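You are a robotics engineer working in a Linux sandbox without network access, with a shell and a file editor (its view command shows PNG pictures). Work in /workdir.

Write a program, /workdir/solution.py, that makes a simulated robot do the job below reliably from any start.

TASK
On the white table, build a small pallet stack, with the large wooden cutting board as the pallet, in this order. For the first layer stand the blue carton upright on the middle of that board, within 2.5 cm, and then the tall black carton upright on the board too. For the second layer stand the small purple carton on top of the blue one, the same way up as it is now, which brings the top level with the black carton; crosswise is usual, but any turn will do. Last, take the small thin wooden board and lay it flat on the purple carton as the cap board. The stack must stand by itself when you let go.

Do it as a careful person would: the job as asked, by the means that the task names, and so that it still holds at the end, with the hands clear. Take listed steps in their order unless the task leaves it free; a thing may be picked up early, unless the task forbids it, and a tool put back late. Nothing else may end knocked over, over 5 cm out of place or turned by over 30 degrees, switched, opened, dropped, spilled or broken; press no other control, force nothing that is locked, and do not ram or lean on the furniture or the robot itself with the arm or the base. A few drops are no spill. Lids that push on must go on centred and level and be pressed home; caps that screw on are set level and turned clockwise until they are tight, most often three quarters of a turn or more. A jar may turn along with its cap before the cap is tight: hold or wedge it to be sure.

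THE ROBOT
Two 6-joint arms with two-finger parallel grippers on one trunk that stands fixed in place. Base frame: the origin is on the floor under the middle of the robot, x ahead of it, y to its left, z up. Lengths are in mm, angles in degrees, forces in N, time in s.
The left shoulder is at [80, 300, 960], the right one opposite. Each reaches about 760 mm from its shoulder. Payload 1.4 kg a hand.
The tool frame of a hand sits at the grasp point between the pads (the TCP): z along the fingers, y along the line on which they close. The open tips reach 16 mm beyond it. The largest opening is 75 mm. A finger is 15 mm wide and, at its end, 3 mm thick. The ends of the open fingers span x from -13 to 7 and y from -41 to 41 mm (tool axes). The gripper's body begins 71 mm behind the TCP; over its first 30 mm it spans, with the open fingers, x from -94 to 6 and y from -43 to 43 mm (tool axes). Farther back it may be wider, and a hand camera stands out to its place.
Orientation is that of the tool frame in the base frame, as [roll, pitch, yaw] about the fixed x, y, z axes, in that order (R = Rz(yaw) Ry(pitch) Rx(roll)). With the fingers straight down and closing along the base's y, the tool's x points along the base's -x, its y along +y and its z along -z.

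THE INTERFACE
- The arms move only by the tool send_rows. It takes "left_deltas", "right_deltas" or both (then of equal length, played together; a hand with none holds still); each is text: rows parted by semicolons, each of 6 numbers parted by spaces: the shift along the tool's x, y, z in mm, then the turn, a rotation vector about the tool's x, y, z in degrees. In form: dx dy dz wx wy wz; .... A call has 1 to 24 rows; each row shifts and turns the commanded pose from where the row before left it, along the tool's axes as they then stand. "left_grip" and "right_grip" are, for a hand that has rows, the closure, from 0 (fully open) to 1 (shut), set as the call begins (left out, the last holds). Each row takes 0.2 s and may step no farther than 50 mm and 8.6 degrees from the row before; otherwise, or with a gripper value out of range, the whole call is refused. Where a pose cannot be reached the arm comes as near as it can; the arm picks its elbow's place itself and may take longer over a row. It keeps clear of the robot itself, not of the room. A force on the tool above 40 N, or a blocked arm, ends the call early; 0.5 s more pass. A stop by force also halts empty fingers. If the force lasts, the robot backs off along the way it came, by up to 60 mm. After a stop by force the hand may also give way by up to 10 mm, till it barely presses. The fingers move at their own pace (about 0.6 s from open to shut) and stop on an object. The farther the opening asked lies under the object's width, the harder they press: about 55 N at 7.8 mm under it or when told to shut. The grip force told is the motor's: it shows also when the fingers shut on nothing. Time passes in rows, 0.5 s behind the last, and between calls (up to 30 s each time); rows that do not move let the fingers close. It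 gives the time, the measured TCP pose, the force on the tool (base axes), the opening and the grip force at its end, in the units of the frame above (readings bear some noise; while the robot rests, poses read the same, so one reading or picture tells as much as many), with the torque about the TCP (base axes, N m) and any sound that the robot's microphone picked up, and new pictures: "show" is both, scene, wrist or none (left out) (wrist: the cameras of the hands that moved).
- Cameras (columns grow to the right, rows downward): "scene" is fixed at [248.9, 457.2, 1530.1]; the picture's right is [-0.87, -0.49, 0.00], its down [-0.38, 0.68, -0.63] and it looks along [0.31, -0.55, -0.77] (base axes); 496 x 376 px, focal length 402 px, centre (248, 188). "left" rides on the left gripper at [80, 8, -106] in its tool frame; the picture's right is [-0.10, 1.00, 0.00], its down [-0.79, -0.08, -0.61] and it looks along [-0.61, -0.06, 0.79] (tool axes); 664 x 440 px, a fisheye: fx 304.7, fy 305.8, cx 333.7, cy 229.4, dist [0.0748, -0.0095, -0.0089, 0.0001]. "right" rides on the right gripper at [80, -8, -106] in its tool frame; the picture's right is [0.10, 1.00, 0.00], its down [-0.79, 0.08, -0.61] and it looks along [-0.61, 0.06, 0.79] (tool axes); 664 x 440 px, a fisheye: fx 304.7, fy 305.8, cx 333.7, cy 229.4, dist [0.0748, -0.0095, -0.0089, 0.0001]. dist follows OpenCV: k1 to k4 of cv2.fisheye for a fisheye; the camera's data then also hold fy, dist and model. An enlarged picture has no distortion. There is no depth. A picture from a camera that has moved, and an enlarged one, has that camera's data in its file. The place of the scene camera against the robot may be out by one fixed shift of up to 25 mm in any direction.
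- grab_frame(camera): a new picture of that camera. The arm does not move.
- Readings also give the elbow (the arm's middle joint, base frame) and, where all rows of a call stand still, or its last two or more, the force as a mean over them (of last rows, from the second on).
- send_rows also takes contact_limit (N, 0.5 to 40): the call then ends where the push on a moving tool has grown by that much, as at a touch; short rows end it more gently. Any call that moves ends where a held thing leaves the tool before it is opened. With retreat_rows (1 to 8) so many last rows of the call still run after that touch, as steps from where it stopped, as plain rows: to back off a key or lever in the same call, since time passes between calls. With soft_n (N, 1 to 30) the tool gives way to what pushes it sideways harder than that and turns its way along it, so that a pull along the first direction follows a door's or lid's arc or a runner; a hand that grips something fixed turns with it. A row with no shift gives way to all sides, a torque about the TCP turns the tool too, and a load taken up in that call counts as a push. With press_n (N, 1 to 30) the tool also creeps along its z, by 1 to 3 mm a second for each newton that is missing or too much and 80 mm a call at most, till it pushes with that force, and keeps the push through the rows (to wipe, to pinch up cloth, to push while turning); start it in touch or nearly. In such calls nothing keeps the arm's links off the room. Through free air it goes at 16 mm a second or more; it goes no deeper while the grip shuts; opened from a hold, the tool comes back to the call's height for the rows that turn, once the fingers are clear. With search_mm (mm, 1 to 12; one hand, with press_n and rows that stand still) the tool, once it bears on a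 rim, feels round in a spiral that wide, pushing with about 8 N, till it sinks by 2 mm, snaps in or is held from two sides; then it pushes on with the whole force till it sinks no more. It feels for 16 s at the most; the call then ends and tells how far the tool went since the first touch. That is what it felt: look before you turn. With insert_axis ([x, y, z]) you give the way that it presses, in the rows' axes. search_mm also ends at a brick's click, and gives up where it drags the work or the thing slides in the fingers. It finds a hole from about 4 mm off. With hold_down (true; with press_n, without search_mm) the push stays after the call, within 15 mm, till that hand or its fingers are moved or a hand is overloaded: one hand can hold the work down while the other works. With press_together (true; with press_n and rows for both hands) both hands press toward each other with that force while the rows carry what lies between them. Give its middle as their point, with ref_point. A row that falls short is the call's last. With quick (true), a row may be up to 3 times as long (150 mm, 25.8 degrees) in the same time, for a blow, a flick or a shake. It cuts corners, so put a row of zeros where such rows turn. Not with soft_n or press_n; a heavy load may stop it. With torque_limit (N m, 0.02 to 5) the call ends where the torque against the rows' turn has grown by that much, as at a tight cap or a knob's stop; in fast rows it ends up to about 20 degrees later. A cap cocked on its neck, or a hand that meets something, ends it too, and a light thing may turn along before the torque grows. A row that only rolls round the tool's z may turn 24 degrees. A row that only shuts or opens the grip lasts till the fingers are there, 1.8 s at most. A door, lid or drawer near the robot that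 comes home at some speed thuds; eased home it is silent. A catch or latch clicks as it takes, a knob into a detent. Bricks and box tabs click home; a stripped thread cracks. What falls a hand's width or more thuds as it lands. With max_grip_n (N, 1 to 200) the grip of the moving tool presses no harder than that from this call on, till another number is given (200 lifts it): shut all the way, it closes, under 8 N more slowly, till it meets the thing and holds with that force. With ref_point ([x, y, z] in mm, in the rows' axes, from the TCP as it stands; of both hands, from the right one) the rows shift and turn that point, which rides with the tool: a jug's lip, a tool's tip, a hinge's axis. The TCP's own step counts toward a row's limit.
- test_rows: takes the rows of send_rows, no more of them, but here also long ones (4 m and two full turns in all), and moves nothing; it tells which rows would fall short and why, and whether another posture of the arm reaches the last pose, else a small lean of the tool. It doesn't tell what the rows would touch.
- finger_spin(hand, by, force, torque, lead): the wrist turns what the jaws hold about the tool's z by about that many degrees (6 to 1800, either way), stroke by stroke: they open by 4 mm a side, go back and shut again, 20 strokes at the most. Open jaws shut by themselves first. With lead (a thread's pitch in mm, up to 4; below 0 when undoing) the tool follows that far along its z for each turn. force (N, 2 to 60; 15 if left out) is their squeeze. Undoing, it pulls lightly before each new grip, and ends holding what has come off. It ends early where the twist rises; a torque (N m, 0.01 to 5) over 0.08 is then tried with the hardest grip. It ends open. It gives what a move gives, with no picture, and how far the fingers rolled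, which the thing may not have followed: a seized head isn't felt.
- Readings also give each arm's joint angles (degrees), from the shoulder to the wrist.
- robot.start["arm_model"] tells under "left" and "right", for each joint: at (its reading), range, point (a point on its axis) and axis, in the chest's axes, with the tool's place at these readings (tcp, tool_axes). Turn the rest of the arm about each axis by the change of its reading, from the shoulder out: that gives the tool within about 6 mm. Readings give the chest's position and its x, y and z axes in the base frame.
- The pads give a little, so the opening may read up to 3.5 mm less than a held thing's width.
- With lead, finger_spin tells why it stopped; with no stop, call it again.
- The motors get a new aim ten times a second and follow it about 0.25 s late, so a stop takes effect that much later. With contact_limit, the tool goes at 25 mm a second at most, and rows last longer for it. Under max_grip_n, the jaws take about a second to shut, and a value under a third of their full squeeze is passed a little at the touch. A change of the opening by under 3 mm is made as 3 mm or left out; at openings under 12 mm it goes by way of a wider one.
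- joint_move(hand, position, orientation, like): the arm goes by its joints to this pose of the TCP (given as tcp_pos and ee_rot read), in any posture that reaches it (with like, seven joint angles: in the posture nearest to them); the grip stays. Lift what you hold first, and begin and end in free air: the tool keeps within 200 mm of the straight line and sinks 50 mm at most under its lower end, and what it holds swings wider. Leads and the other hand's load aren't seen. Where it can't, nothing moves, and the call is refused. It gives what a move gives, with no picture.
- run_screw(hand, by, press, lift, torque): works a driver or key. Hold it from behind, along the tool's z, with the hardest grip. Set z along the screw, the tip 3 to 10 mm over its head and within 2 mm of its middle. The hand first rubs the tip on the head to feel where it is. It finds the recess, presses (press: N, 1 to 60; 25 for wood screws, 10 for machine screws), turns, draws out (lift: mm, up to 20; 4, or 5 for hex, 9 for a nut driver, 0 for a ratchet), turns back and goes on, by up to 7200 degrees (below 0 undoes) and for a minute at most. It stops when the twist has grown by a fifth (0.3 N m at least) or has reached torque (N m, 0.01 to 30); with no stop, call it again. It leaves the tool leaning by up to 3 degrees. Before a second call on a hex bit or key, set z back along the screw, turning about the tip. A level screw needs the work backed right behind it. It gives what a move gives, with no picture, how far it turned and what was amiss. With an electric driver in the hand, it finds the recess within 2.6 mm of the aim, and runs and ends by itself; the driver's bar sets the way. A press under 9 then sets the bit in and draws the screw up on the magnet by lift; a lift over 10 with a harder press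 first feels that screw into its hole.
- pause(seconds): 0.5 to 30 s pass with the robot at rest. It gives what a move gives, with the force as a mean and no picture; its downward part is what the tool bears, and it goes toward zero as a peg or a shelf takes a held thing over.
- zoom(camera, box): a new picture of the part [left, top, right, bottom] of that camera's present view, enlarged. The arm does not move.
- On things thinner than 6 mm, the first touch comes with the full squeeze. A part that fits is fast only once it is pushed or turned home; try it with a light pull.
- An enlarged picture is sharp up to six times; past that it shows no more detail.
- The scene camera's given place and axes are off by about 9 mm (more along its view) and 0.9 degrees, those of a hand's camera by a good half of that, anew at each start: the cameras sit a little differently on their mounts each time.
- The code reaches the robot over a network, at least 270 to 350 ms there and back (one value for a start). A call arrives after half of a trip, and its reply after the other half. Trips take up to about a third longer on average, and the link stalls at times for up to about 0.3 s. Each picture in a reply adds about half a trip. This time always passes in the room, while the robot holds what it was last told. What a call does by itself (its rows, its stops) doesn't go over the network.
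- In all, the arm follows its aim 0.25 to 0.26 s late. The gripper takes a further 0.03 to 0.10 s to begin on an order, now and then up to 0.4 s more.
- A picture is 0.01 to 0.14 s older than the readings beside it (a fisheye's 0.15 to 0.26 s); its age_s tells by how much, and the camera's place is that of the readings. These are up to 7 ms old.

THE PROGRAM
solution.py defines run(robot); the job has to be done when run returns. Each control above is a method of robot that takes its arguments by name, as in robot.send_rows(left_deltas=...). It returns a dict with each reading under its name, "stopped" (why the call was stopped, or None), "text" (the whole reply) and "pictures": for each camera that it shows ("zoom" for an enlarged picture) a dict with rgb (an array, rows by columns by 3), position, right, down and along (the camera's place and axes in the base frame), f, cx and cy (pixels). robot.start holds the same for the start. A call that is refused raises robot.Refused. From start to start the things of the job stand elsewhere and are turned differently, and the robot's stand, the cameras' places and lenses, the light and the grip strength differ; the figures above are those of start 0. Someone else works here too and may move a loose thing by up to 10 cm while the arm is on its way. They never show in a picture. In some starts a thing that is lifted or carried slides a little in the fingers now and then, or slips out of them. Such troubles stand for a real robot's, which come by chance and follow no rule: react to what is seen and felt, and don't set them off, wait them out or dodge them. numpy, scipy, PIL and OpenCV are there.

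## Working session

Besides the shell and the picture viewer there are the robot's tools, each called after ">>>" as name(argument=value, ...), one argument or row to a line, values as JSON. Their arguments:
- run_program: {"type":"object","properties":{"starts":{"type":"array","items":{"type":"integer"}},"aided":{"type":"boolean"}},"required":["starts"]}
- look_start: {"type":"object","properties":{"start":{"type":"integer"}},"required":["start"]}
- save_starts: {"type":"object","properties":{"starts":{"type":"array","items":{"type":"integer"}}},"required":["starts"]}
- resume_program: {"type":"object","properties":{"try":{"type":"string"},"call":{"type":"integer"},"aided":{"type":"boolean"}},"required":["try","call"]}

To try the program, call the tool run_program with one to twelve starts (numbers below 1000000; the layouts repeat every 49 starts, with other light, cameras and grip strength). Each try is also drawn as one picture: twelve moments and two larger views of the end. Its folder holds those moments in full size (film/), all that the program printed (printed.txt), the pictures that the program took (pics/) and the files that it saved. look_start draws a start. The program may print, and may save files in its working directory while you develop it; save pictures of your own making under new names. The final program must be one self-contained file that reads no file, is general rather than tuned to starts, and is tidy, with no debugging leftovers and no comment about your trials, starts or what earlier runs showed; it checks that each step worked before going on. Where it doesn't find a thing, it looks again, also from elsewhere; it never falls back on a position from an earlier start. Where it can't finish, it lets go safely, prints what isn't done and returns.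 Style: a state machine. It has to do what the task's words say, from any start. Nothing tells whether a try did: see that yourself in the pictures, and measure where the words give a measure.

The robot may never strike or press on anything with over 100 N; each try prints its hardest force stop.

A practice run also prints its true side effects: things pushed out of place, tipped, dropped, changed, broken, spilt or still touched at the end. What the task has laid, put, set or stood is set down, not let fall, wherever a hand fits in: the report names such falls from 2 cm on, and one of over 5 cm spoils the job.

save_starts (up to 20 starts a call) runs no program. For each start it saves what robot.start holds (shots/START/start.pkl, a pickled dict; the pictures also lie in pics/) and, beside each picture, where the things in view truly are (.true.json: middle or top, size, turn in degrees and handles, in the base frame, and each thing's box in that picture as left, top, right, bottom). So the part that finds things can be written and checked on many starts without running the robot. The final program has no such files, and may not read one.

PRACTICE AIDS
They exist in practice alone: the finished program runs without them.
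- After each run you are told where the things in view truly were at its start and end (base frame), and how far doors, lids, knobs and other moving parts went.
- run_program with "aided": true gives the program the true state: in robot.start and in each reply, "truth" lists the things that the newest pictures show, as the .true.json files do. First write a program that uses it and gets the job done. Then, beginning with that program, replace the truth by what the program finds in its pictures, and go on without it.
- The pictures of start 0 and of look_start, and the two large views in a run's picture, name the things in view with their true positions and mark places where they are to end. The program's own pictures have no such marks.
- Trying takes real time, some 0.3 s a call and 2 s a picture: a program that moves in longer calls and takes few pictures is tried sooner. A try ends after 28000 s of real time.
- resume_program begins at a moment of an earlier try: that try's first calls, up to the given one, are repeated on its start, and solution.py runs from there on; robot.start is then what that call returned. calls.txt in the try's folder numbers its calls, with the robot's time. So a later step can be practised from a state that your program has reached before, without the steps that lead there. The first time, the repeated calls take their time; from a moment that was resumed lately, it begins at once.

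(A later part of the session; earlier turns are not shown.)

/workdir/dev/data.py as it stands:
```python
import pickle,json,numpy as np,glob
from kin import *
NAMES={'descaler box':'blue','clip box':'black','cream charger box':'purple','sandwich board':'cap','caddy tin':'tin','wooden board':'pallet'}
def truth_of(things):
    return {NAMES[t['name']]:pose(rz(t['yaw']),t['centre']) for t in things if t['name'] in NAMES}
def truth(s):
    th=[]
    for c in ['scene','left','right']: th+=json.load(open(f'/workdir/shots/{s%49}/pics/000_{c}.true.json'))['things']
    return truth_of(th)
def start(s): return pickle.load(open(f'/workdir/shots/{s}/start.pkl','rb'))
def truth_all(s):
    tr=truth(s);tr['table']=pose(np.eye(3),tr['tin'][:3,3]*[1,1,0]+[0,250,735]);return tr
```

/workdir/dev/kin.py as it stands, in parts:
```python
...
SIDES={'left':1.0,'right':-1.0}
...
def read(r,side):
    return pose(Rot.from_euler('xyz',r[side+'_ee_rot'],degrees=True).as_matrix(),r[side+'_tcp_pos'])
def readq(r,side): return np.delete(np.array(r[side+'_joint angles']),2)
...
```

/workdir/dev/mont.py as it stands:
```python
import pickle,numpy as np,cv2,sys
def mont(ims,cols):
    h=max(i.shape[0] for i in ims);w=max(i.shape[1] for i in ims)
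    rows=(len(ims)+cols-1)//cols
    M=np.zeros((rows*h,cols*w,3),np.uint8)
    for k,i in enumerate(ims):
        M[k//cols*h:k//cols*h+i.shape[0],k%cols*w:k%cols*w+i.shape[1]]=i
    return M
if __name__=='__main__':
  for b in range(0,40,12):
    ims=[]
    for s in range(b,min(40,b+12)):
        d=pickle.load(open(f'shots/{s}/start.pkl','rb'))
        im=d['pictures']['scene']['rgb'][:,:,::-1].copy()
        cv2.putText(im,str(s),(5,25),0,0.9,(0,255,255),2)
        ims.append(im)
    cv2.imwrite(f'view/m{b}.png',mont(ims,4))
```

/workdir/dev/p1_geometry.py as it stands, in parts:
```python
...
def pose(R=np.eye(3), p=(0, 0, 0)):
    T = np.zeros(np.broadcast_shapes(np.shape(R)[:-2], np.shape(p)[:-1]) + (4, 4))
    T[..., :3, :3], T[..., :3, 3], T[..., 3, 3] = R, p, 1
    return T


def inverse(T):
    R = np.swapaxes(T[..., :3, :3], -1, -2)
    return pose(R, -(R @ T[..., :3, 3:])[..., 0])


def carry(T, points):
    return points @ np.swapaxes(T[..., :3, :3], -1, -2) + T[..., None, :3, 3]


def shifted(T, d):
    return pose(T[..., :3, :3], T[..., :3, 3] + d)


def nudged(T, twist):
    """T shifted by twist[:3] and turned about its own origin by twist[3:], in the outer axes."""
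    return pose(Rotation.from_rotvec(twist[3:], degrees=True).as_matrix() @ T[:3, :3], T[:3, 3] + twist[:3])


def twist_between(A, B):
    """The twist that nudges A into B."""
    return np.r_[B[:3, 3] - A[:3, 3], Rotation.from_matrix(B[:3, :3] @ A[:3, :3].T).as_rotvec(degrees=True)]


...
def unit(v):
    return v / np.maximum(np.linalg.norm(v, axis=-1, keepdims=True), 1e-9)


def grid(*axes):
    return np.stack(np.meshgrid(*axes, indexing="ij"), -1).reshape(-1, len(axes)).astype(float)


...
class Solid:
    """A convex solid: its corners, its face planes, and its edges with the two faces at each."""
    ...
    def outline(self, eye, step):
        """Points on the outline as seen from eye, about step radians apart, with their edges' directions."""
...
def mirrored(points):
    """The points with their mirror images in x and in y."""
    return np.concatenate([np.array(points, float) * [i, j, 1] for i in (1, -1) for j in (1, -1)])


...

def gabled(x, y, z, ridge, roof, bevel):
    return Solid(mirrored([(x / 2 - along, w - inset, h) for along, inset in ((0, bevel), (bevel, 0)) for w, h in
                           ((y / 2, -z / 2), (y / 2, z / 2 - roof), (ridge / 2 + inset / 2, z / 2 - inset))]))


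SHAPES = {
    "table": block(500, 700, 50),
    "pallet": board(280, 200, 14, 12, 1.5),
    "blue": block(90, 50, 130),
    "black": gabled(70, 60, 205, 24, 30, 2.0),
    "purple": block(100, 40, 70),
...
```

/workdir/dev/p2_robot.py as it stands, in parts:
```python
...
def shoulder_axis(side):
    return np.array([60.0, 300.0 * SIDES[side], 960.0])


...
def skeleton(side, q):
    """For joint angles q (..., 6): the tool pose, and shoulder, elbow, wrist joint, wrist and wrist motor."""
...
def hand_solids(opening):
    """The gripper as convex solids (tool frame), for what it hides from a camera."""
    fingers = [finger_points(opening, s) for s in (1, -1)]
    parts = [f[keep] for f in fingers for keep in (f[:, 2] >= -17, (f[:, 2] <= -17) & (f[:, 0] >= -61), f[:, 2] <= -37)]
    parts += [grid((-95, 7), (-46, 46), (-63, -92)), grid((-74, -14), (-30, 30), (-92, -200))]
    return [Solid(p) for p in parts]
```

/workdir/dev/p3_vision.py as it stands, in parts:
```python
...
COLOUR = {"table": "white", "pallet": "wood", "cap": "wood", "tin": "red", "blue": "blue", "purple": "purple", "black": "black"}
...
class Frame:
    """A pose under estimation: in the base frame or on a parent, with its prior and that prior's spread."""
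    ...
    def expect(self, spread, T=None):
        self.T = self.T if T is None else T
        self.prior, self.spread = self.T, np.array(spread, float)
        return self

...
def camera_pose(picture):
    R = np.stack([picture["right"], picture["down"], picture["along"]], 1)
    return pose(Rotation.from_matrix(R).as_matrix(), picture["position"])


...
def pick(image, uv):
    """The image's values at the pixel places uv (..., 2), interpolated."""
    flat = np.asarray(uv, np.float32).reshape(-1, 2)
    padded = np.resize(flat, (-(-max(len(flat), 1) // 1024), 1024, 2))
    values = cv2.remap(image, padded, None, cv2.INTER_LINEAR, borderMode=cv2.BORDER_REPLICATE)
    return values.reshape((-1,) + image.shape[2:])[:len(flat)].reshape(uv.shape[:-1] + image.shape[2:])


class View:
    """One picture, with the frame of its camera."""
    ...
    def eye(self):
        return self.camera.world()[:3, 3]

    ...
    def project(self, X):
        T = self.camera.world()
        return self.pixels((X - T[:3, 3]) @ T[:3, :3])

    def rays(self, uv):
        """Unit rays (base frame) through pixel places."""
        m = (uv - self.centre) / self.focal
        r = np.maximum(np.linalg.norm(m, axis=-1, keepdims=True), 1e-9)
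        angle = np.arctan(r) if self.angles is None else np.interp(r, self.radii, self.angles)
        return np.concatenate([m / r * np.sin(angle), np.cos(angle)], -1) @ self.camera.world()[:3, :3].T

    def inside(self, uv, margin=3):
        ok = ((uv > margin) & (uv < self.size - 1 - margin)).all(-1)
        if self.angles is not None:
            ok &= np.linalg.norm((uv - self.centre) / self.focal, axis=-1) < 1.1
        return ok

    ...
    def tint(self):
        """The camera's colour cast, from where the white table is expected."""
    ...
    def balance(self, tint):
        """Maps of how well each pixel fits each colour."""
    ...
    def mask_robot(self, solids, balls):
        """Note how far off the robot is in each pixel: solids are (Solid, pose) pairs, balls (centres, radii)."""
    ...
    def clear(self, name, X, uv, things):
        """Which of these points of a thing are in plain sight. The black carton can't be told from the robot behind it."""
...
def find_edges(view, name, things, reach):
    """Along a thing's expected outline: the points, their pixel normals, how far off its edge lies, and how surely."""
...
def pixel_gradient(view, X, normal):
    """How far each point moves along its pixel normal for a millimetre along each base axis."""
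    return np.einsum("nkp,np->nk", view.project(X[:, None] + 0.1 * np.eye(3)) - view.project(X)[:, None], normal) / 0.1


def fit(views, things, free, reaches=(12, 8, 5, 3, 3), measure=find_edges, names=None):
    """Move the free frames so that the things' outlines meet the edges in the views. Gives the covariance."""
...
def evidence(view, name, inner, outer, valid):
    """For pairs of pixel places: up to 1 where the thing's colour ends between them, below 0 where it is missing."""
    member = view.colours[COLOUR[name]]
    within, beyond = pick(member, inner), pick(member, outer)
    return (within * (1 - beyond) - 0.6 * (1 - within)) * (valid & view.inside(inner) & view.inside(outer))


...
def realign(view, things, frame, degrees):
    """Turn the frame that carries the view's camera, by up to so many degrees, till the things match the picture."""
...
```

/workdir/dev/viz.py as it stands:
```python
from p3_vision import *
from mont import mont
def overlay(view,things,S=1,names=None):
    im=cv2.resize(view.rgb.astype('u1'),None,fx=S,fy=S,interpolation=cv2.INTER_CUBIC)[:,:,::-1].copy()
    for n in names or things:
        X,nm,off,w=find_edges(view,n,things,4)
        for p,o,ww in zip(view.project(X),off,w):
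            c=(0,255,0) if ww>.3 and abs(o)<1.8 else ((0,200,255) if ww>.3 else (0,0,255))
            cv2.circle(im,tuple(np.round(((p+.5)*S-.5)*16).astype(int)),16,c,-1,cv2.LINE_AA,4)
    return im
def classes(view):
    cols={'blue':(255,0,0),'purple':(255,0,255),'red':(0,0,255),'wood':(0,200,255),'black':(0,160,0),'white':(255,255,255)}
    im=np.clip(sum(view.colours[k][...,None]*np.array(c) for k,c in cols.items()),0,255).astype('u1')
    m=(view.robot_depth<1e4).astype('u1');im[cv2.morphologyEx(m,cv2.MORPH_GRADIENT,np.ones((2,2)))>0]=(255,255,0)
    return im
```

```bash
cd /workdir; cat > /tmp/t10.py <<'E'
import sys;sys.path.insert(0,'dev')
from data import truth_all,read,readq,pickle
from viz import *
from scipy.optimize import least_squares
np.set_printoptions(precision=1,suppress=True,linewidth=190)
out=pickle.load(open('/tmp/fits.pkl','rb'))
def axes(k,q):
    T,pts=skeleton(k,q);A=[]
    for j in range(6):
        dq=np.zeros(6);dq[j]=.01;A.append(twist_between(T,skeleton(k,q+dq)[0])[3:]/.01)
    return T,pts,np.array(A)
def grav(k,q):
    T,pts,A=axes(k,q)
    M=[(1.2,(pts[0]+pts[1])/2,1),(1.0,(pts[1]+pts[2])/2,2),(.4,(pts[2]+pts[4])/2,3),(.35,pts[3],4),(.6,carry(T,np.array([[-40,0,-100.]]))[0],5)]
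    O=[pts[0],pts[0],pts[1],pts[2],pts[3],pts[3]]
    return np.array([sum(np.cross(c-O[j],[0,0,-9.81*m])@A[j]/1000 for m,c,l in M if l>=j) for j in range(6)])
for mode in (0,1,2):
  print('mode',mode)
  for s in (0,2,7,13,21):
    for k in SIDES:
        D=[d for d in out if d['s']==s and d['k']==k and d['a'][1]>.6*d['a'][0] and np.sqrt(np.diag(d['C'])).max()<3]
        Q=[readq(d['r'],k) for d in D];G=[grav(k,q) for q in Q]
        def pred(x,i):
            q=Q[i]+x[:6]+(mode>=1)*x[12:18]*G[i]
            T=skeleton(k,q)[0]@nudged(np.eye(4),x[6:12])
            if mode==2: T=nudged(pose(p=shoulder_axis(k)),x[18:24])@pose(p=-shoulder_axis(k))@T
            return T
        def res(x):
            return np.concatenate([twist_between(pred(x,i),d['H'])/[2,2,2,.3,.3,.3] for i,d in enumerate(D)]+[x/np.r_[[3]*6,5,5,5,.6,.6,.6,[1]*6,5,5,5,2,2,2]])
        x=least_squares(res,np.zeros(24),loss='soft_l1').x
        R=np.array([twist_between(pred(x,i),d['H']) for i,d in enumerate(D)])
        print(s,k[0],len(D),'rms',np.sqrt((R**2).mean(0)),'off',x[:6],'he',x[6:12],*(['c',x[12:18]] if mode else []),*(['b',x[18:]] if mode==2 else []))
E
time python3 /tmp/t10.py
```

```text
mode 0
0 l 13 rms [2.8 2.7 3.2 0.4 0.4 0.3] off [ 0.4 -0.1  0.2 -0.1  0.5 -2.8] he [-2.   1.9 -6.   0.3 -0.3  0.1]
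0 r 13 rms [1.7 2.5 1.5 0.5 0.4 0.3] off [ 1.2  1.1 -1.2  2.7  3.9 -0.4] he [-2.6 -1.3  1.7 -0.1  0.1 -0. ]
2 l 12 rms [1.9 3.8 3.4 0.3 0.3 0.2] off [ 0.2 -0.5  0.8  0.2  0.4 -4. ] he [ 4.3 -4.8 -2.1 -0.3  0.5  0.1]
2 r 14 rms [2.2 2.6 2.3 0.3 0.3 0.4] off [-0.8 -0.9  1.4 -1.  -2.8 -2.1] he [ 4.   1.4 -7.5  0.1 -0.6 -0.1]
7 l 10 rms [5.4 3.4 2.8 0.4 0.3 0.3] off [-0.6  2.2 -3.9  6.3 -0.  -3.3] he [-2.8 -0.7 19.  -0.4 -0.2  0.1]
7 r 14 rms [1.6 1.9 2.1 0.1 0.3 0.2] off [-2.   0.6 -0.1  1.5 -4.5  1.1] he [ 2.9 -0.1  4.8 -0.7 -0.5  0. ]
13 l 13 rms [2.7 2.6 5.3 0.4 0.5 0.4] off [-0.5 -2.1  3.  -3.5 -1.8  1. ] he [ 0.4 -1.7 -1.7 -0.4 -0.3 -0. ]
13 r 14 rms [1.6 1.6 2.1 0.2 0.3 0.3] off [-1.1 -1.6  2.4 -1.6 -3.2  0.8] he [-2.8 -1.3 -8.  -0.1 -0.5  0. ]
21 l 11 rms [4.3 1.9 5.4 0.7 0.8 0.3] off [ 0.1 -0.5  1.  -1.1 -1.2 -1.6] he [  5.3   0.4 -11.2  -0.2   0.6   0.1]
21 r 14 rms [1.8 2.5 2.2 0.4 0.3 0.2] off [ 0.6  0.6 -1.5  1.8  1.7 -2.1] he [-0.4  0.4  0.8 -0.2  0.2 -0.1]
mode 1
0 l 13 rms [2.7 2.8 2.9 0.4 0.4 0.3] off [ 0.3 -0.5  1.5 -0.5  0.4 -2.8] he [-1.9  1.8 -5.1  0.3 -0.3  0.1] c [-0.   0.  -0.3  0.6  0.2 -0. ]
0 r 13 rms [1.6 1.9 1.4 0.4 0.3 0.3] off [ 1.2  0.9 -1.4  2.3  3.8 -0.4] he [-1.9 -0.9  3.6 -0.   0.3 -0. ] c [ 0.   0.  -0.   1.1 -1.4  0. ]
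2 l 12 rms [1.9 3.7 3.3 0.3 0.3 0.2] off [ 0.2 -0.9 -0.7  0.3  0.4 -4. ] he [ 4.5 -4.7 -1.4 -0.2  0.5  0.1] c [-0.   0.   0.3  0.1 -0.1  0. ]
2 r 14 rms [1.8 2.8 2.5 0.4 0.2 0.3] off [-0.9 -1.8  1.9 -1.1 -2.9 -2.2] he [ 3.4  1.3 -6.2  0.2 -0.5 -0.1] c [ 0.   0.1 -0.1  0.4  0.1  0.1]
7 l 10 rms [4.9 2.7 3.3 0.3 0.3 0.3] off [-0.4  1.6 -3.9  6.1 -0.  -3.1] he [-3.5  0.4 20.6 -0.5 -0.1  0.1] c [-0.   0.1 -0.   1.2 -1.3 -0. ]
7 r 14 rms [1.3 1.8 2.  0.1 0.3 0.2] off [-2.   0.4 -1.5  1.3 -4.5  1.1] he [ 3.2 -0.1  5.5 -0.7 -0.4  0. ] c [-0.   0.   0.2  0.6 -0.5  0. ]
13 l 13 rms [2.3 3.  4.7 0.3 0.4 0.4] off [-0.4 -3.8  2.6 -3.3 -1.8  1. ] he [-0.1 -1.3 -0.9 -0.4 -0.1 -0. ] c [ 0.   0.2  0.1 -0.1 -0.1  0. ]
13 r 14 rms [1.6 1.6 2.  0.2 0.3 0.3] off [-1.1 -1.9  0.5 -1.5 -3.1  0.8] he [-2.8 -1.2 -7.2 -0.2 -0.5  0. ] c [-0.   0.   0.3 -0.  -0.   0.1]
21 l 11 rms [4.1 2.2 5.1 0.9 0.6 0.3] off [ 0.  -1.6  2.  -1.1 -1.1 -1.7] he [  4.8   0.5 -11.2  -0.1   0.6   0.1] c [-0.   0.2 -0.2 -0.1 -0.3 -0.1]
21 r 14 rms [1.6 2.6 2.1 0.4 0.3 0.2] off [ 0.5  0.4 -1.4  1.5  1.7 -2.2] he [-0.   0.3  1.8 -0.1  0.3 -0.1] c [-0.   0.  -0.1  0.7 -0.1  0. ]
mode 2
0 l 13 rms [2.3 2.1 2.4 0.3 0.4 0.2] off [-0.3  1.2 -0.6 -0.2 -0.3 -3. ] he [-1.9  2.6 -3.4  0.4 -0.2  0.1] c [-0.   0.  -0.1  0.7  0.2 -0. ] b [-6.1 -1.1 -1.2  0.  -0.9  0.1]
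0 r 13 rms [1.7 1.2 1.1 0.1 0.2 0.3] off [ 0.7  0.9 -0.2  2.8  3.7 -0.6] he [-1.7 -0.8  2.9 -0.1  0.3 -0. ] c [ 0.   0.  -0.2  1.3  0.1 -0. ] b [ 5.3  3.7 -4.3  0.4 -1.3  0.3]
2 l 12 rms [2.  3.2 3.1 0.2 0.3 0.1] off [ 0.2 -2.5  0.7  0.1  0.1 -3.6] he [ 4.6 -4.2 -1.5 -0.2  0.5  0.1] c [ 0.   0.1  0.2  0.1 -0.1  0.1] b [ 4.4  0.7 -0.   0.7  0.4 -0.1]
2 r 14 rms [1.7 2.6 1.8 0.3 0.2 0.2] off [-0.9 -1.1  0.8 -0.7 -3.6 -2. ] he [ 3.3  1.1 -5.8  0.1 -0.4 -0.1] c [0.  0.1 0.1 0.3 0.5 0. ] b [ 0.5  0.  -1.8 -0.4 -1.2 -0.4]
7 l 10 rms [2.2 2.8 2.3 0.2 0.2 0.3] off [-0.  -1.1  0.3  3.4 -0.1 -2.6] he [ 0.7  2.   5.9 -0.2 -0.3  0.1] c [ 0.   0.2  0.4  0.3 -0.1  0. ] b [18.7 -3.6 -2.5  0.2 -0.9  0. ]
7 r 14 rms [0.8 0.9 1.1 0.1 0.2 0.2] off [-1.  -0.5  0.2  1.3 -4.7  1.7] he [ 4.1  0.9  3.7 -0.7 -0.4  0. ] c [-0.   0.   0.1  0.3 -0.1  0.1] b [ 7.  -4.3 -1.  -0.4 -0.2 -0.4]
13 l 13 rms [1.8 1.6 4.4 0.3 0.4 0.3] off [-0.7 -2.   1.5 -2.8 -2.3  1. ] he [-1.  -0.1  2.2 -0.1 -0.1 -0. ] c [-0.   0.2 -0.  -0.1  0.9 -0. ] b [-7.2 -0.2 -0.   0.4 -0.8  0.3]
13 r 14 rms [1.2 1.6 1.5 0.2 0.2 0.3] off [-0.6 -1.2 -0.  -0.4 -3.4  1.2] he [-3.5 -0.7 -6.3 -0.2 -0.4  0.1] c [ 0.   0.   0.2 -0.2  0.6  0.1] b [-1.1 -3.5 -4.2 -0.4 -0.5 -0.3]
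21 l 11 rms [3.1 2.  5.4 0.5 0.6 0.2] off [-0.7 -0.2 -0.5 -1.1 -2.  -2.5] he [ 4.6  1.3 -8.6 -0.   0.6  0.1] c [ 0.   0.2  0.2  0.3 -0.  -0. ] b [-5.9 -3.3  1.   0.1 -1.3  0.3]
21 r 14 rms [1.4 2.1 1.6 0.3 0.3 0.1] off [ 0.2  0.  -0.8  1.1  1.3 -2.3] he [-0.2 -1.6 -0.1 -0.2  0.3 -0.1] c [0.  0.  0.  0.5 0.2 0.1] b [ 2.1  3.6  0.  -0.3 -0.3  0.1]
real	0m16.743s
user	0m16.587s
sys	0m0.123s
```

```bash
cd /workdir; cat > /tmp/t11.py <<'E'
import sys;sys.path.insert(0,'dev')
from data import truth_all,read,readq,pickle
from viz import *
np.set_printoptions(precision=2,suppress=True,linewidth=190)
out=pickle.load(open('/tmp/fits.pkl','rb'))
SHAPES['black']=gabled(70,60,205,32,28,2)
res={}
pts={n:[] for n in SHAPES}
for d in out:
    if d['a'][1]<.6*d['a'][0] or np.sqrt(np.diag(d['C'])).max()>2: continue
    k,r=d['k'],d['r'];things={n:Frame(T) for n,T in truth_all(d['s']).items()}
    p=r['pictures'][k];M=read(r,k);hand=Frame(M).expect([15,15,15,5,5,5]);hand.T=d['H'];cam=Frame(inverse(M)@camera_pose(p),hand)
    v=View(p,cam).balance(d['tint']).mask_robot([(x,d['H']) for x in hand_solids(r[k+'_opening'])],([],[]))
    v.robot_depth=cv2.erode(v.robot_depth,np.ones((21,21)))
    fit([v],things,[hand],(5,3,3))
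    for n in things:
        X,nm,off,w=find_edges(v,n,things,6)
        g=pixel_gradient(v,X,nm);T=things[n].T;gl=g@T[:3,:3];L=carry(inverse(T),X)
        uv=v.project(X)+off[:,None]*nm
        pts[n].append(np.c_[L,unit(gl),off/np.linalg.norm(gl,axis=1),off,w,np.full(len(w),d['s']),uv])
pts={n:np.concatenate(p) for n,p in pts.items()}
pickle.dump(pts,open('/tmp/pts.pkl','wb'))
for n,P in pts.items():
    P=P[P[:,8]>.5];top=P[:,5]>.5;bot=P[:,5]<-.5;mid=~top&~bot
    print(n,len(P),[(nm,int(m.sum()),np.percentile(P[m,6],[25,50,75]).round(1).tolist(),np.median(P[m,7]).round(2).item()) for nm,m in(('top',top),('side',mid),('bot',bot)) if m.sum()>5])
P=np.concatenate([pts[n] for n in('blue','purple','pallet','cap','table')]);P=P[P[:,8]>.5]
P=pts['black'];P=P[P[:,8]>.5]
# support function in the y-z and x-y plane
for s in (0,2,7,13,21):
  Q=P[(P[:,9]==s)&(np.abs(P[:,3])<.2)&(P[:,5]>-.1)];a=np.degrees(np.arctan2(Q[:,4],Q[:,5]))
  print(s,[(int(b),np.median(Q[m,6]).round(1).item()) for b in range(-90,91,15) if (m:=np.abs(a-b)<7.5).sum()>4])
Q=P[np.abs(P[:,5])<.1];a=np.degrees(np.arctan2(np.abs(Q[:,4]),np.abs(Q[:,3])))
print([(int(b),np.median(Q[m,6]).round(1).item()) for b in range(0,91,15) if (m:=np.abs(a-b)<7.5).sum()>4])
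E
time python3 /tmp/t11.py
```

```text
table 2409 [('top', 566, [-1.0, -0.5, -0.1], -0.26), ('side', 1843, [-0.0, 1.4, 9.0], 0.95)]
pallet 7346 [('top', 2868, [-0.3, -0.0, 0.2], -0.02), ('side', 3607, [-0.3, 0.1, 0.4], 0.05), ('bot', 871, [-0.3, -0.0, 0.3], -0.0)]
blue 2663 [('top', 674, [-0.7, -0.2, 0.0], -0.17), ('side', 1623, [-1.1, -0.4, -0.1], -0.3), ('bot', 366, [-1.5, -1.1, -0.4], -0.59)]
black 3163 [('top', 495, [-3.7, -1.1, -0.0], -1.06), ('side', 2389, [-1.3, -0.4, 0.0], -0.29), ('bot', 279, [-2.6, -2.2, -1.2], -1.29)]
purple 2626 [('top', 600, [-1.3, -0.7, -0.2], -0.48), ('side', 1632, [-1.1, -0.4, -0.0], -0.29), ('bot', 394, [-1.2, -0.8, -0.3], -0.45)]
cap 3701 [('top', 1406, [-0.6, -0.3, -0.0], -0.16), ('side', 862, [-0.4, -0.1, 0.0], -0.13), ('bot', 1433, [-1.9, -1.2, -0.3], -0.76)]
tin 1238 [('side', 824, [-2.5, -0.8, -0.1], -0.43), ('bot', 414, [-8.1, -4.5, -3.0], -2.3)]
0 [(-90, -1.3), (-75, 3.2), (-60, 2.1), (-45, 0.1), (-30, -4.5), (45, -2.6), (60, 0.3), (90, -0.1)]
2 [(-90, 0.0), (-75, 0.0), (-45, 1.2), (15, 1.3), (30, -6.1), (45, -0.2), (75, 3.4)]
7 [(-75, 0.0), (-45, -0.0), (-30, -4.2), (-15, -3.4), (90, 0.0)]
13 [(-90, -0.0), (-60, 6.5), (-45, 0.0), (-30, -5.9), (-15, 0.0), (90, -1.3)]
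21 [(-90, -0.5), (-60, 3.6), (-30, -7.1), (45, -0.1), (60, 3.3), (90, -3.4)]
[(0, -0.8), (15, -0.9), (30, -0.2), (45, -0.3), (60, -0.3), (75, -0.6), (90, -0.4)]
real	0m10.576s
user	0m20.697s
sys	0m0.168s
```

```bash
cd /workdir; cat > /tmp/t12.py <<'E'
import sys;sys.path.insert(0,'dev')
from data import truth_all,read,readq,pickle,start,json
from viz import *
np.set_printoptions(precision=2,suppress=True,linewidth=190)
p=start(5)['pictures']['scene'];things={n:Frame(T) for n,T in truth_all(5).items()}
cam=Frame(camera_pose(p)).expect([15,15,15,1,1,1]);v=View(p,cam);t=v.tint();v.balance(t);realign(v,things,cam,3);fit([v],things,[cam],names=['table','pallet','cap','purple','blue'])
z=json.load(open('runs/003_start5/pics/001_zoom.json'));z['rgb']=cv2.imread('runs/003_start5/pics/001_zoom.png')[:,:,::-1]
v=View(z,cam).balance(t);T=things['black'].T
e=carry(inverse(T),v.eye()[None])[0]
for nm,uv,ax,val in(('bottom',[(283,543),(414,500)],1,30),('shoulder',[(316,290),(465,248)],1,30),('near',[(285,198),(437,157)],2,102.5),('far',[(260,166),(408,126)],2,102.5)):
    d=v.rays((np.array(uv)+.5)/1.5-.5)@T[:3,:3];print(nm,(e+d*((val-e[ax])/d[:,ax])[:,None]).tolist())
E
time python3 /tmp/t12.py
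```

```text
bottom [[29.708093132732415, 30.0, -98.4484792147415], [-33.829563693619434, 30.0, -99.19666240575555]]
shoulder [[30.217860575323897, 30.0, 85.28180157633994], [-31.620935889916666, 30.0, 83.20118122465101]]
near [[29.9326770982002, -1.2315518257076405, 102.5], [-32.74713693915078, 0.15225151778366808, 102.5]]
far [[32.44120221125033, -18.68955662126899, 102.5], [-29.535667936167613, -17.674742618070468, 102.5]]
real	0m0.506s
user	0m0.651s
sys	0m0.048s
```

```bash
cd /workdir; cat > /tmp/t13.py <<'E'
import sys;sys.path.insert(0,'dev')
from data import truth_all,read,readq,pickle
from viz import *
out=pickle.load(open('/tmp/fits.pkl','rb'))
SHAPES['black']=gabled(70,60,205,24,24,2)
L=[]
for d in out:
    if d['a'][1]<.6*d['a'][0] or np.sqrt(np.diag(d['C'])).max()>2: continue
    k,r=d['k'],d['r'];things={n:Frame(T) for n,T in truth_all(d['s']).items()}
    p=r['pictures'][k];M=read(r,k);hand=Frame(M).expect([15,15,15,5,5,5]);hand.T=d['H'];cam=Frame(inverse(M)@camera_pose(p),hand)
    v=View(p,cam);T=things['black'].T;top=carry(T,np.array([[0,0,80.]]));uv=v.project(top)[0]
    if not v.inside(uv,40): continue
    v.balance(d['tint']).mask_robot([(x,d['H']) for x in hand_solids(r[k+'_opening'])],([],[]))
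    if not v.clear('black',top,uv[None],things)[0]: continue
    fit([v],things,[hand],(5,3,3),names=['table','pallet','cap','purple','blue'])
    e=carry(inverse(T),v.eye()[None])[0]-[0,0,80]
    z=-unit(e);x=unit(np.cross(z,UP));y=np.cross(z,x)
    U,V=np.meshgrid(np.arange(-60,60,.4),np.arange(-60,60,.4));X=carry(T,(np.array([0,0,80])+U[...,None]*x+V[...,None]*y).reshape(-1,3))
    im=pick(np.asarray(p['rgb'],'f4'),v.project(X)).reshape(300,300,3)[:,:,::-1];im=(255*(im/255)**.55).astype('u1').copy()
    P,_=SHAPES['black'].outline(e+[0,0,80],.008);P=P-[0,0,80]-e;P=P/(P@z)[:,None]*np.linalg.norm(e)
    for a,b in zip(P@x,P@y): cv2.circle(im,(int((a+60)/.4),int((b+60)/.4)),1,(0,255,0),-1)
    cv2.putText(im,'%d az%d el%d d%d'%(d['s'],np.degrees(np.arctan2(e[1],e[0])),np.degrees(np.arcsin(-z[2])),np.linalg.norm(e)),(3,15),0,.5,(0,0,255))
    L.append((np.linalg.norm(e),im))
L.sort(key=lambda a:a[0]);cv2.imwrite('view/a.png',mont([a[1] for a in L[:15]],5))
E
time python3 /tmp/t13.py
```

```text
real	0m5.436s
user	0m10.544s
sys	0m0.120s
```

View /workdir/view/a.png

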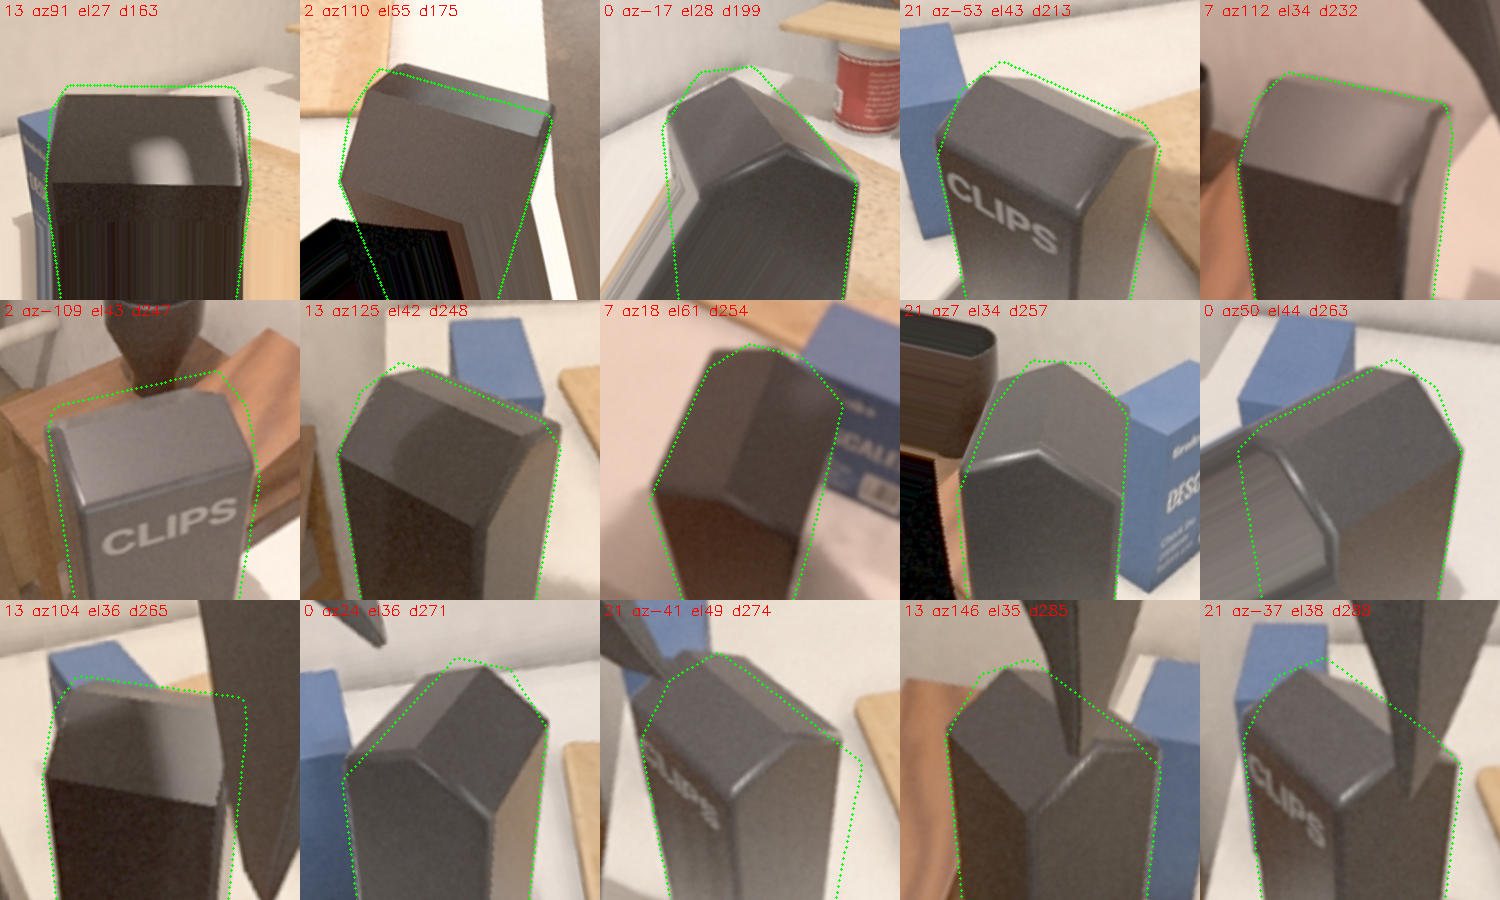

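```bash
cd /workdir; python3 - <<'E'
s=open('dev/p1_geometry.py').read()
a=s.index('def gabled');b=s.index('SHAPES =')
s=s[:a]+'''def gabled(x, y, z, roof, bevel):
    return Solid(mirrored([(x / 2 - along, w, h) for along, inset in ((0, bevel), (bevel, 0)) for w, h in
                           ((y / 2 - inset, -z / 2 + inset + 0.8), (y / 2 - inset, z / 2 - roof - inset / 2), (0, z / 2 - inset))]))


'''+s[b:]
s=s.replace('gabled(70, 60, 205, 24, 30, 2.0)','gabled(70, 60, 205, 20, 2.0)')
open('dev/p1_geometry.py','w').write(s)
E
python3 /tmp/t11.py | tail -13 | sed -n '4p;8,13p'
cat > /tmp/t14.py <<'E'
import sys;sys.path.insert(0,'dev')
from data import truth_all,read,readq,pickle,start
from viz import *
np.set_printoptions(precision=1,suppress=True,linewidth=190)
Z=np.array([16,10,2,-8,-18,-28,-38,-46,-52.]);TH=np.interp(-Z,[-16,17,27,37,46,54],[3,8,12,17,21,25]);XB=np.interp(-Z,[-16,17,37,54],[-7,-37,-60,-95])
par=np.r_[TH,np.zeros(9)]
class Fing:
    w=75
    def outline(s,eye,step):
        P=[];D=[];W=[]
        for sg in (1,-1):
            for kind in (0,1):
                if kind and s.w<10: continue
                V=np.c_[np.full(9,7.),sg*(s.w/2+par[:9]),Z] if kind==0 else np.c_[XB,sg*(s.w/2+par[9:]),Z]
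                for i in range(8 if kind==0 else 5):
                    for t in (.17,.5,.83):
                        P.append(V[i]*(1-t)+V[i+1]*t);D.append(unit(V[i+1]-V[i])*sg*(1 if kind else -1)*SGN);w=np.zeros(18);w[9*kind+i]=(1-t)*sg;w[9*kind+i+1]=t*sg;W.append(w)
        s.P=np.array(P);s.W=np.array(W)
        return np.array(P),np.array(D)
SGN=1
F=SHAPES['f']=Fing();COLOUR['f']='black'
groups=[]
for s in range(40):
    for k in SIDES:
        rs=[start(s)]
        if s in (0,2,7,13,21): rs=[r for t,r in pickle.load(open(f'runs/005_start{s}/log.pkl','rb'))[1:8 if k=='left' else 20] if k in r['pictures']][:6]
        p=rs[0]['pictures'][k];hand=Frame(np.eye(4));cam=Frame(inverse(read(rs[0],k))@camera_pose(p),hand).expect([3,3,3,.3,.3,.3])
        tint=View(p,Frame(camera_pose(p))).tint()
        vs=[]
        for r in rs:
            v=View(r['pictures'][k],cam).balance(tint);v.colours={'black':v.colours['black']};v.w=r[k+'_opening'];vs.append(v)
        groups.append((s,k,hand,cam,vs))
X,out=groups[0][4][0].outline('f',np.eye(4),5)
if out[0,1]<0: SGN=-1
def meas(v,n,th,reach):
    F.w=v.w;return find_edges(v,n,th,reach)
for s,k,hand,cam,vs in groups:
    v=vs[0];F.w=v.w;sh=grid(*[np.arange(-9,9.1,1.5)]*3);X,out=v.outline('f',np.eye(4),5);X=X+sh[:,None]
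    e=evidence(v,'f',v.project(X-1.5*out),v.project(X+1.5*out),True).sum(1)-.02*(sh**2).sum(1)
    cam.T=shifted(cam.T,-sh[e.argmax()])
for it in range(6):
    A=np.zeros((18,18));b=np.zeros(18);rr=[]
    for s,k,hand,cam,vs in groups:
        fit(vs,{'f':hand},[cam],(8,5,4) if it<2 else (4,3),meas)
        for v in vs:
            X,nm,off,w=meas(v,'f',{'f':hand},6);idx=[np.abs(F.P-x).sum(1).argmin() for x in X]
            J=F.W[idx]*pixel_gradient(v,X,nm)[:,1:2];w=w/(1+(off/2)**2)**2;A+=J.T@(J*w[:,None]);b+=J.T@(w*off);rr+=list(off[w>.05])
    par+=np.linalg.solve(A+100*np.eye(18),b)
    E=np.array([twist_between(c.prior,c.T) for _,_,_,c,_ in groups])
    print(np.median(np.abs(rr)).round(2),par,'mean',np.median(E,0),'sd',E.std(0))
print([np.median(E[i::2],0) for i in (0,1)],XB)
ims=[]
for g in [groups[i] for i in (1,5,14,23,31,42)]:
    F.w=g[4][0].w;ims.append(overlay(g[4][0],{'f':g[2]})[150:400,100:564])
cv2.imwrite('view/a.png',mont(ims,3))
E
time python3 /tmp/t14.py
```

```text
0.94 [ 2.5  3.4  4.7  6.3  9.  13.3 17.7 20.9 23.5 -0.  -0.   0.   0.5  0.8  0.5  0.   0.   0. ] mean [ 0.2  0.1  0.7 -0.   0.1  0. ] sd [4.3 3.1 3.4 0.1 0.3 0.1]
0.4 [ 2.2  3.1  4.5  6.   9.3 13.6 17.7 20.9 23.3 -0.  -0.1  0.   0.6  1.3  1.2  0.   0.   0. ] mean [-0.2 -0.1  0.9 -0.   0.2  0. ] sd [4.5 3.1 3.8 0.2 0.2 0.1]
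0.22 [ 2.   3.   4.4  5.9  9.4 13.6 17.8 21.  23.1 -0.1 -0.1  0.   0.6  1.4  1.9  0.   0.   0. ] mean [-0.5 -0.1  1.3 -0.   0.2  0. ] sd [4.6 3.1 4.3 0.2 0.2 0.1]
0.2 [ 1.9  2.9  4.4  5.9  9.4 13.7 17.8 21.  23.  -0.1 -0.1 -0.   0.6  1.3  2.3  0.   0.   0. ] mean [-0.6 -0.1  1.4 -0.   0.2  0. ] sd [4.7 3.1 4.5 0.2 0.2 0.1]
0.19 [ 1.8  2.9  4.3  5.9  9.4 13.7 17.8 21.1 23.  -0.1 -0.1 -0.   0.6  1.3  2.4  0.   0.   0. ] mean [-0.6 -0.2  1.5 -0.   0.2  0. ] sd [4.7 3.1 4.5 0.2 0.1 0.1]
0.19 [ 1.7  2.8  4.3  5.8  9.4 13.7 17.8 21.1 22.9 -0.1 -0.1 -0.   0.6  1.3  2.5  0.   0.   0. ] mean [-0.6 -0.2  1.6 -0.   0.1  0. ] sd [4.7 3.1 4.5 0.2 0.1 0.2]
[array([-1. , -0.4,  1.8, -0. ,  0.1, -0. ]), array([ 0.3,  0.3,  1.3, -0. ,  0.1,  0.1])] [ -7.  -12.5 -19.7 -28.8 -38.1 -49.6 -62.1 -78.5 -90.9]Traceback (most recent call last):
  File "/tmp/t11.py", line 6, in <module>
    SHAPES['black']=gabled(70,60,205,32,28,2)
                    ~~~~~~^^^^^^^^^^^^^^^^^^^
TypeError: gabled() takes 5 positional arguments but 6 were given

real	0m14.321s
user	0m12.753s
sys	0m1.127s
```

View /workdir/view/a.png

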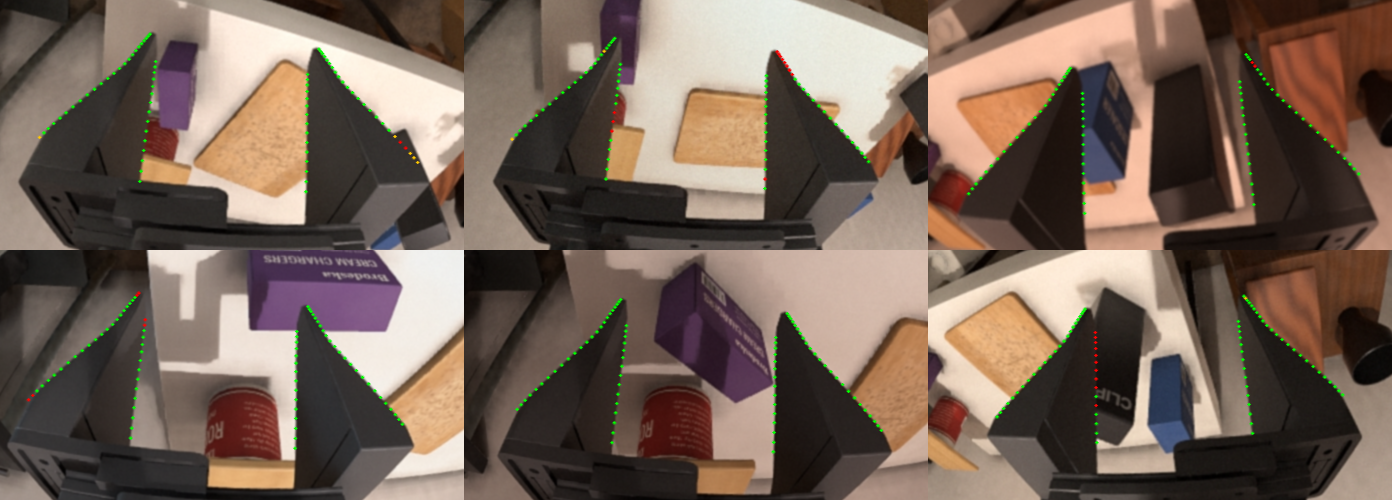

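```bash
cd /workdir; sed -i "/gabled(70,60,205,32/d" /tmp/t11.py; python3 /tmp/t11.py | sed -n '4p;8,13p'
python3 - <<'E'
s=open('/tmp/t14.py').read()
s=s.replace("par=np.r_[TH,np.zeros(9)]","par=np.r_[2.2,3.1,4.5,6,9.3,13.6,17.7,20.9,23.3,0,0,0,.6,1.3,2,0,0,0,-58,-68]")
s=s.replace("np.zeros(18)","np.zeros(20)").replace("(18,18)","(20,20)").replace("eye(18)","eye(20)").replace("par[9:])","par[9:18])")
s=s.replace("        s.P=np.array(P)","""        m=np.sign(eye[1]) if 0 else s.m
        if s.w>70:
          for j,ys in ((18,np.arange(2,21,2.)),(19,-np.arange(10,23,1.5))):
            for y in ys:
                P.append([7,m*y,par[j]]);D.append([0,SGN*SG2,0]);w=np.zeros(20);w[j]=1;W.append(w)
        s.P=np.array(P)""")
s=s.replace("SGN=1\n","SGN=1;SG2=1;Fing.m=1\n").replace("if out[0,1]<0: SGN=-1","if out[0,1]<0: SGN=-1\nX,out=groups[0][4][0].outline('f',np.eye(4),5)\nif out[-1,2]<0: SG2=-1")
s=s.replace("v.w=r[k+'_opening']","v.w=r[k+'_opening'];v.m=SIDES[k]").replace("F.w=v.w;","F.w=v.w;F.m=v.m;").replace("F.w=g[4][0].w;","F.w=g[4][0].w;F.m=g[4][0].m;")
s=s.replace("J=F.W[idx]*pixel_gradient(v,X,nm)[:,1:2]","J=F.W[idx]*pixel_gradient(v,X,nm)[:,[1]*18+[2]*2]")
s=s.replace("for it in range(6):","for it in range(10):").replace("(8,5,4) if it<2","(10,8,5,4) if it<4").replace("meas(v,'f',{'f':hand},6)","meas(v,'f',{'f':hand},12 if it<3 else 5)").replace("(off/2)**2","(off/(8 if it<3 else 2))**2")
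s=s.replace("print([np.median","print(SGN,SG2,[np.median")
open('/tmp/t14.py','w').write(s)
E
python3 /tmp/t14.py
```

```text
black 3171 [('top', 638, [-0.1, 0.2, 2.2], 0.26), ('side', 2247, [-1.1, -0.3, 0.0], -0.29), ('bot', 286, [-1.4, -0.8, -0.4], -0.49)]
0 [(-90, -1.6), (-75, 0.7), (-60, 3.0), (-45, 4.0), (-30, 0.2), (-15, 0.3), (30, -0.2), (45, 0.2), (90, -0.0)]
2 [(-90, 0.1), (-75, 0.0), (-45, 3.9), (15, 0.7), (30, -0.1), (45, 0.1), (75, 0.2)]
7 [(-75, 0.1), (-45, 0.6), (-30, 0.6), (-15, 0.3), (90, -1.3)]
13 [(-90, -0.0), (-60, 2.8), (-45, 1.0), (-30, 0.1), (-15, 0.1), (45, -3.7), (90, -0.6)]
21 [(-90, -0.4), (-60, 4.2), (-30, 1.5), (-15, 0.7), (30, -0.1), (45, -0.1), (60, -0.0), (90, -1.6)]
[(0, -0.8), (15, -0.6), (30, -0.3), (45, -0.3), (60, -0.3), (75, -0.7), (90, -0.4)]
0.83 [  1.9   2.8   4.3   6.    9.9  14.1  18.2  21.3  22.5  -0.7  -0.8  -0.6   0.1   0.7   1.9   0.    0.    0.  -58.3 -68.1] mean [-1.4  0.1  5.7 -0.1  0.1  0. ] sd [4.6 3.  3.9 0.2 0.1 0.1]
0.3 [  1.8   2.8   4.2   6.   10.   14.2  18.4  21.5  22.3  -0.9  -0.9  -0.8  -0.    0.6   1.9   0.    0.    0.  -58.5 -68.2] mean [-1.5  0.   5.8 -0.   0.1  0. ] sd [4.6 3.1 4.3 0.2 0.1 0.1]
0.23 [  1.8   2.8   4.3   6.   10.1  14.3  18.5  21.6  22.4  -0.9  -1.   -0.8  -0.1   0.6   1.9   0.    0.    0.  -58.5 -68.2] mean [-1.4 -0.   5.6 -0.   0.1 -0. ] sd [4.6 3.1 4.5 0.2 0.1 0.1]
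0.21 [  1.8   2.8   4.3   6.   10.1  14.3  18.5  21.6  22.4  -0.9  -0.9  -0.7  -0.    0.6   1.9   0.    0.    0.  -58.5 -68.2] mean [-1.3 -0.   5.6 -0.   0.1 -0. ] sd [4.6 3.1 4.5 0.2 0.1 0.1]
0.18 [  1.8   2.8   4.3   6.   10.1  14.3  18.5  21.6  22.5  -0.9  -0.9  -0.7   0.    0.6   1.9   0.    0.    0.  -58.5 -68.2] mean [-1.3 -0.   5.6 -0.   0.1 -0. ] sd [4.7 3.1 4.5 0.2 0.1 0.2]
0.18 [  1.8   2.9   4.3   6.   10.1  14.3  18.5  21.6  22.5  -0.9  -0.9  -0.7   0.    0.7   1.9   0.    0.    0.  -58.5 -68.3] mean [-1.2 -0.   5.6 -0.   0.1 -0. ] sd [4.7 3.1 4.6 0.2 0.1 0.2]
0.18 [  1.8   2.9   4.3   6.   10.1  14.3  18.5  21.6  22.6  -0.8  -0.9  -0.7   0.    0.7   1.9   0.    0.    0.  -58.5 -68.3] mean [-1.2 -0.   5.5 -0.   0.1 -0. ] sd [4.7 3.1 4.6 0.2 0.1 0.2]
0.18 [  1.8   2.9   4.3   6.1  10.1  14.3  18.6  21.6  22.6  -0.8  -0.8  -0.7   0.    0.7   1.9   0.    0.    0.  -58.6 -68.3] mean [-1.2 -0.   5.5 -0.   0.1 -0. ] sd [4.7 3.1 4.6 0.2 0.1 0.2]
0.18 [  1.8   2.9   4.3   6.1  10.1  14.3  18.6  21.6  22.7  -0.8  -0.8  -0.7   0.    0.7   1.9   0.    0.    0.  -58.6 -68.3] mean [-1.2 -0.   5.5 -0.   0.1 -0. ] sd [4.7 3.1 4.6 0.2 0.1 0.2]
0.18 [  1.8   2.9   4.3   6.1  10.2  14.3  18.6  21.6  22.8  -0.8  -0.8  -0.7   0.    0.7   1.9   0.    0.    0.  -58.6 -68.3] mean [-1.2 -0.   5.5 -0.   0.1 -0. ] sd [4.7 3.1 4.6 0.2 0.1 0.2]
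-1 -1 [array([-1.7, -0.5,  5.7, -0. ,  0.1, -0.1]), array([-0.3,  0.4,  4.7, -0.1,  0.1,  0.1])] [ -7.  -12.5 -19.7 -28.8 -38.1 -49.6 -62.1 -78.5 -90.9]
```

View /workdir/view/a.png

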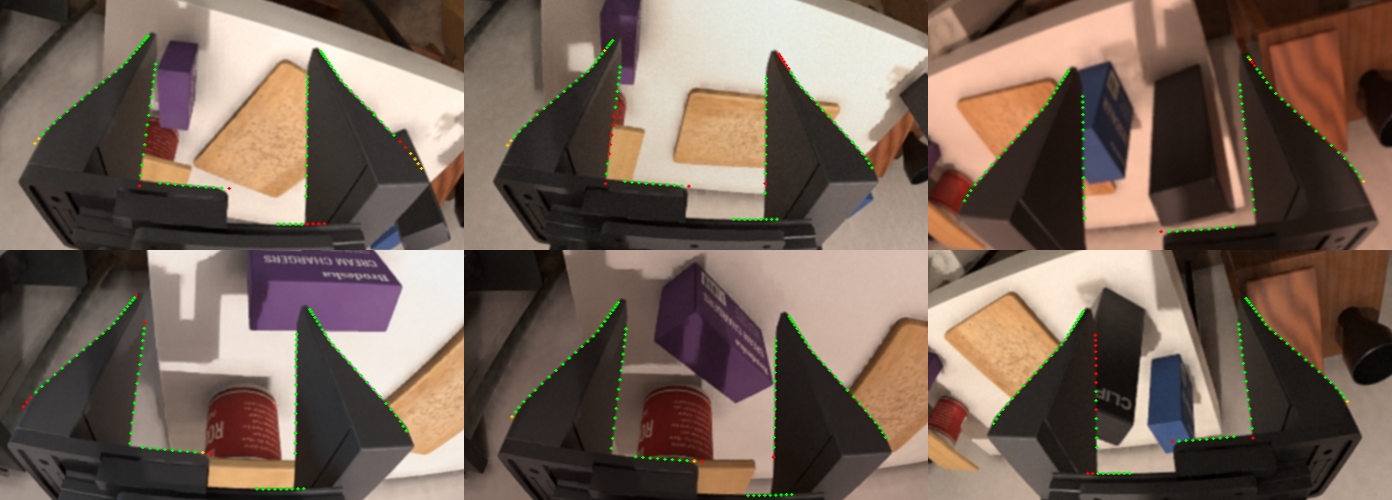

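```bash
cd /workdir; sed -i 's/gabled(70, 60, 205, 20, 2.0)/gabled(70, 60, 205, 18.5, 2.0)/' dev/p1_geometry.py; sed -i 's/-58,-68\]/-63.7,-73.7]/; s/np.arange(2,21,2.)/np.arange(5,21,2.)/; s/np.arange(10,23,1.5)/np.arange(8,21,1.5)/' /tmp/t14.py; python3 /tmp/t14.py | tail -4
```

```text
0.23 [  1.1   2.9   4.3   5.8   8.9  13.3  17.4  20.8  22.8   0.3   0.4   0.4   1.1   1.8   2.9   0.    0.    0.  -63.5 -73.4] mean [-0.1  0.   0.1 -0.1  0.1  0. ] sd [4.8 3.1 4.9 0.2 0.1 0.1]
0.23 [  1.1   2.9   4.2   5.8   8.9  13.3  17.4  20.8  22.8   0.3   0.4   0.4   1.1   1.7   2.9   0.    0.    0.  -63.5 -73.4] mean [-0.1  0.   0.1 -0.1  0.1  0. ] sd [4.8 3.1 4.9 0.2 0.1 0.1]
0.23 [  1.1   2.8   4.2   5.8   8.9  13.3  17.4  20.8  22.8   0.3   0.4   0.4   1.1   1.7   2.9   0.    0.    0.  -63.5 -73.4] mean [-0.1  0.   0.1 -0.1  0.1  0. ] sd [4.8 3.1 4.9 0.2 0.1 0.1]
-1 -1 [array([-0.6, -0.5,  0.8, -0.1,  0.1, -0. ]), array([ 0.8,  0.3, -0.7,  0. ,  0.1,  0. ])] [ -7.  -12.5 -19.7 -28.8 -38.1 -49.6 -62.1 -78.5 -90.9]
```

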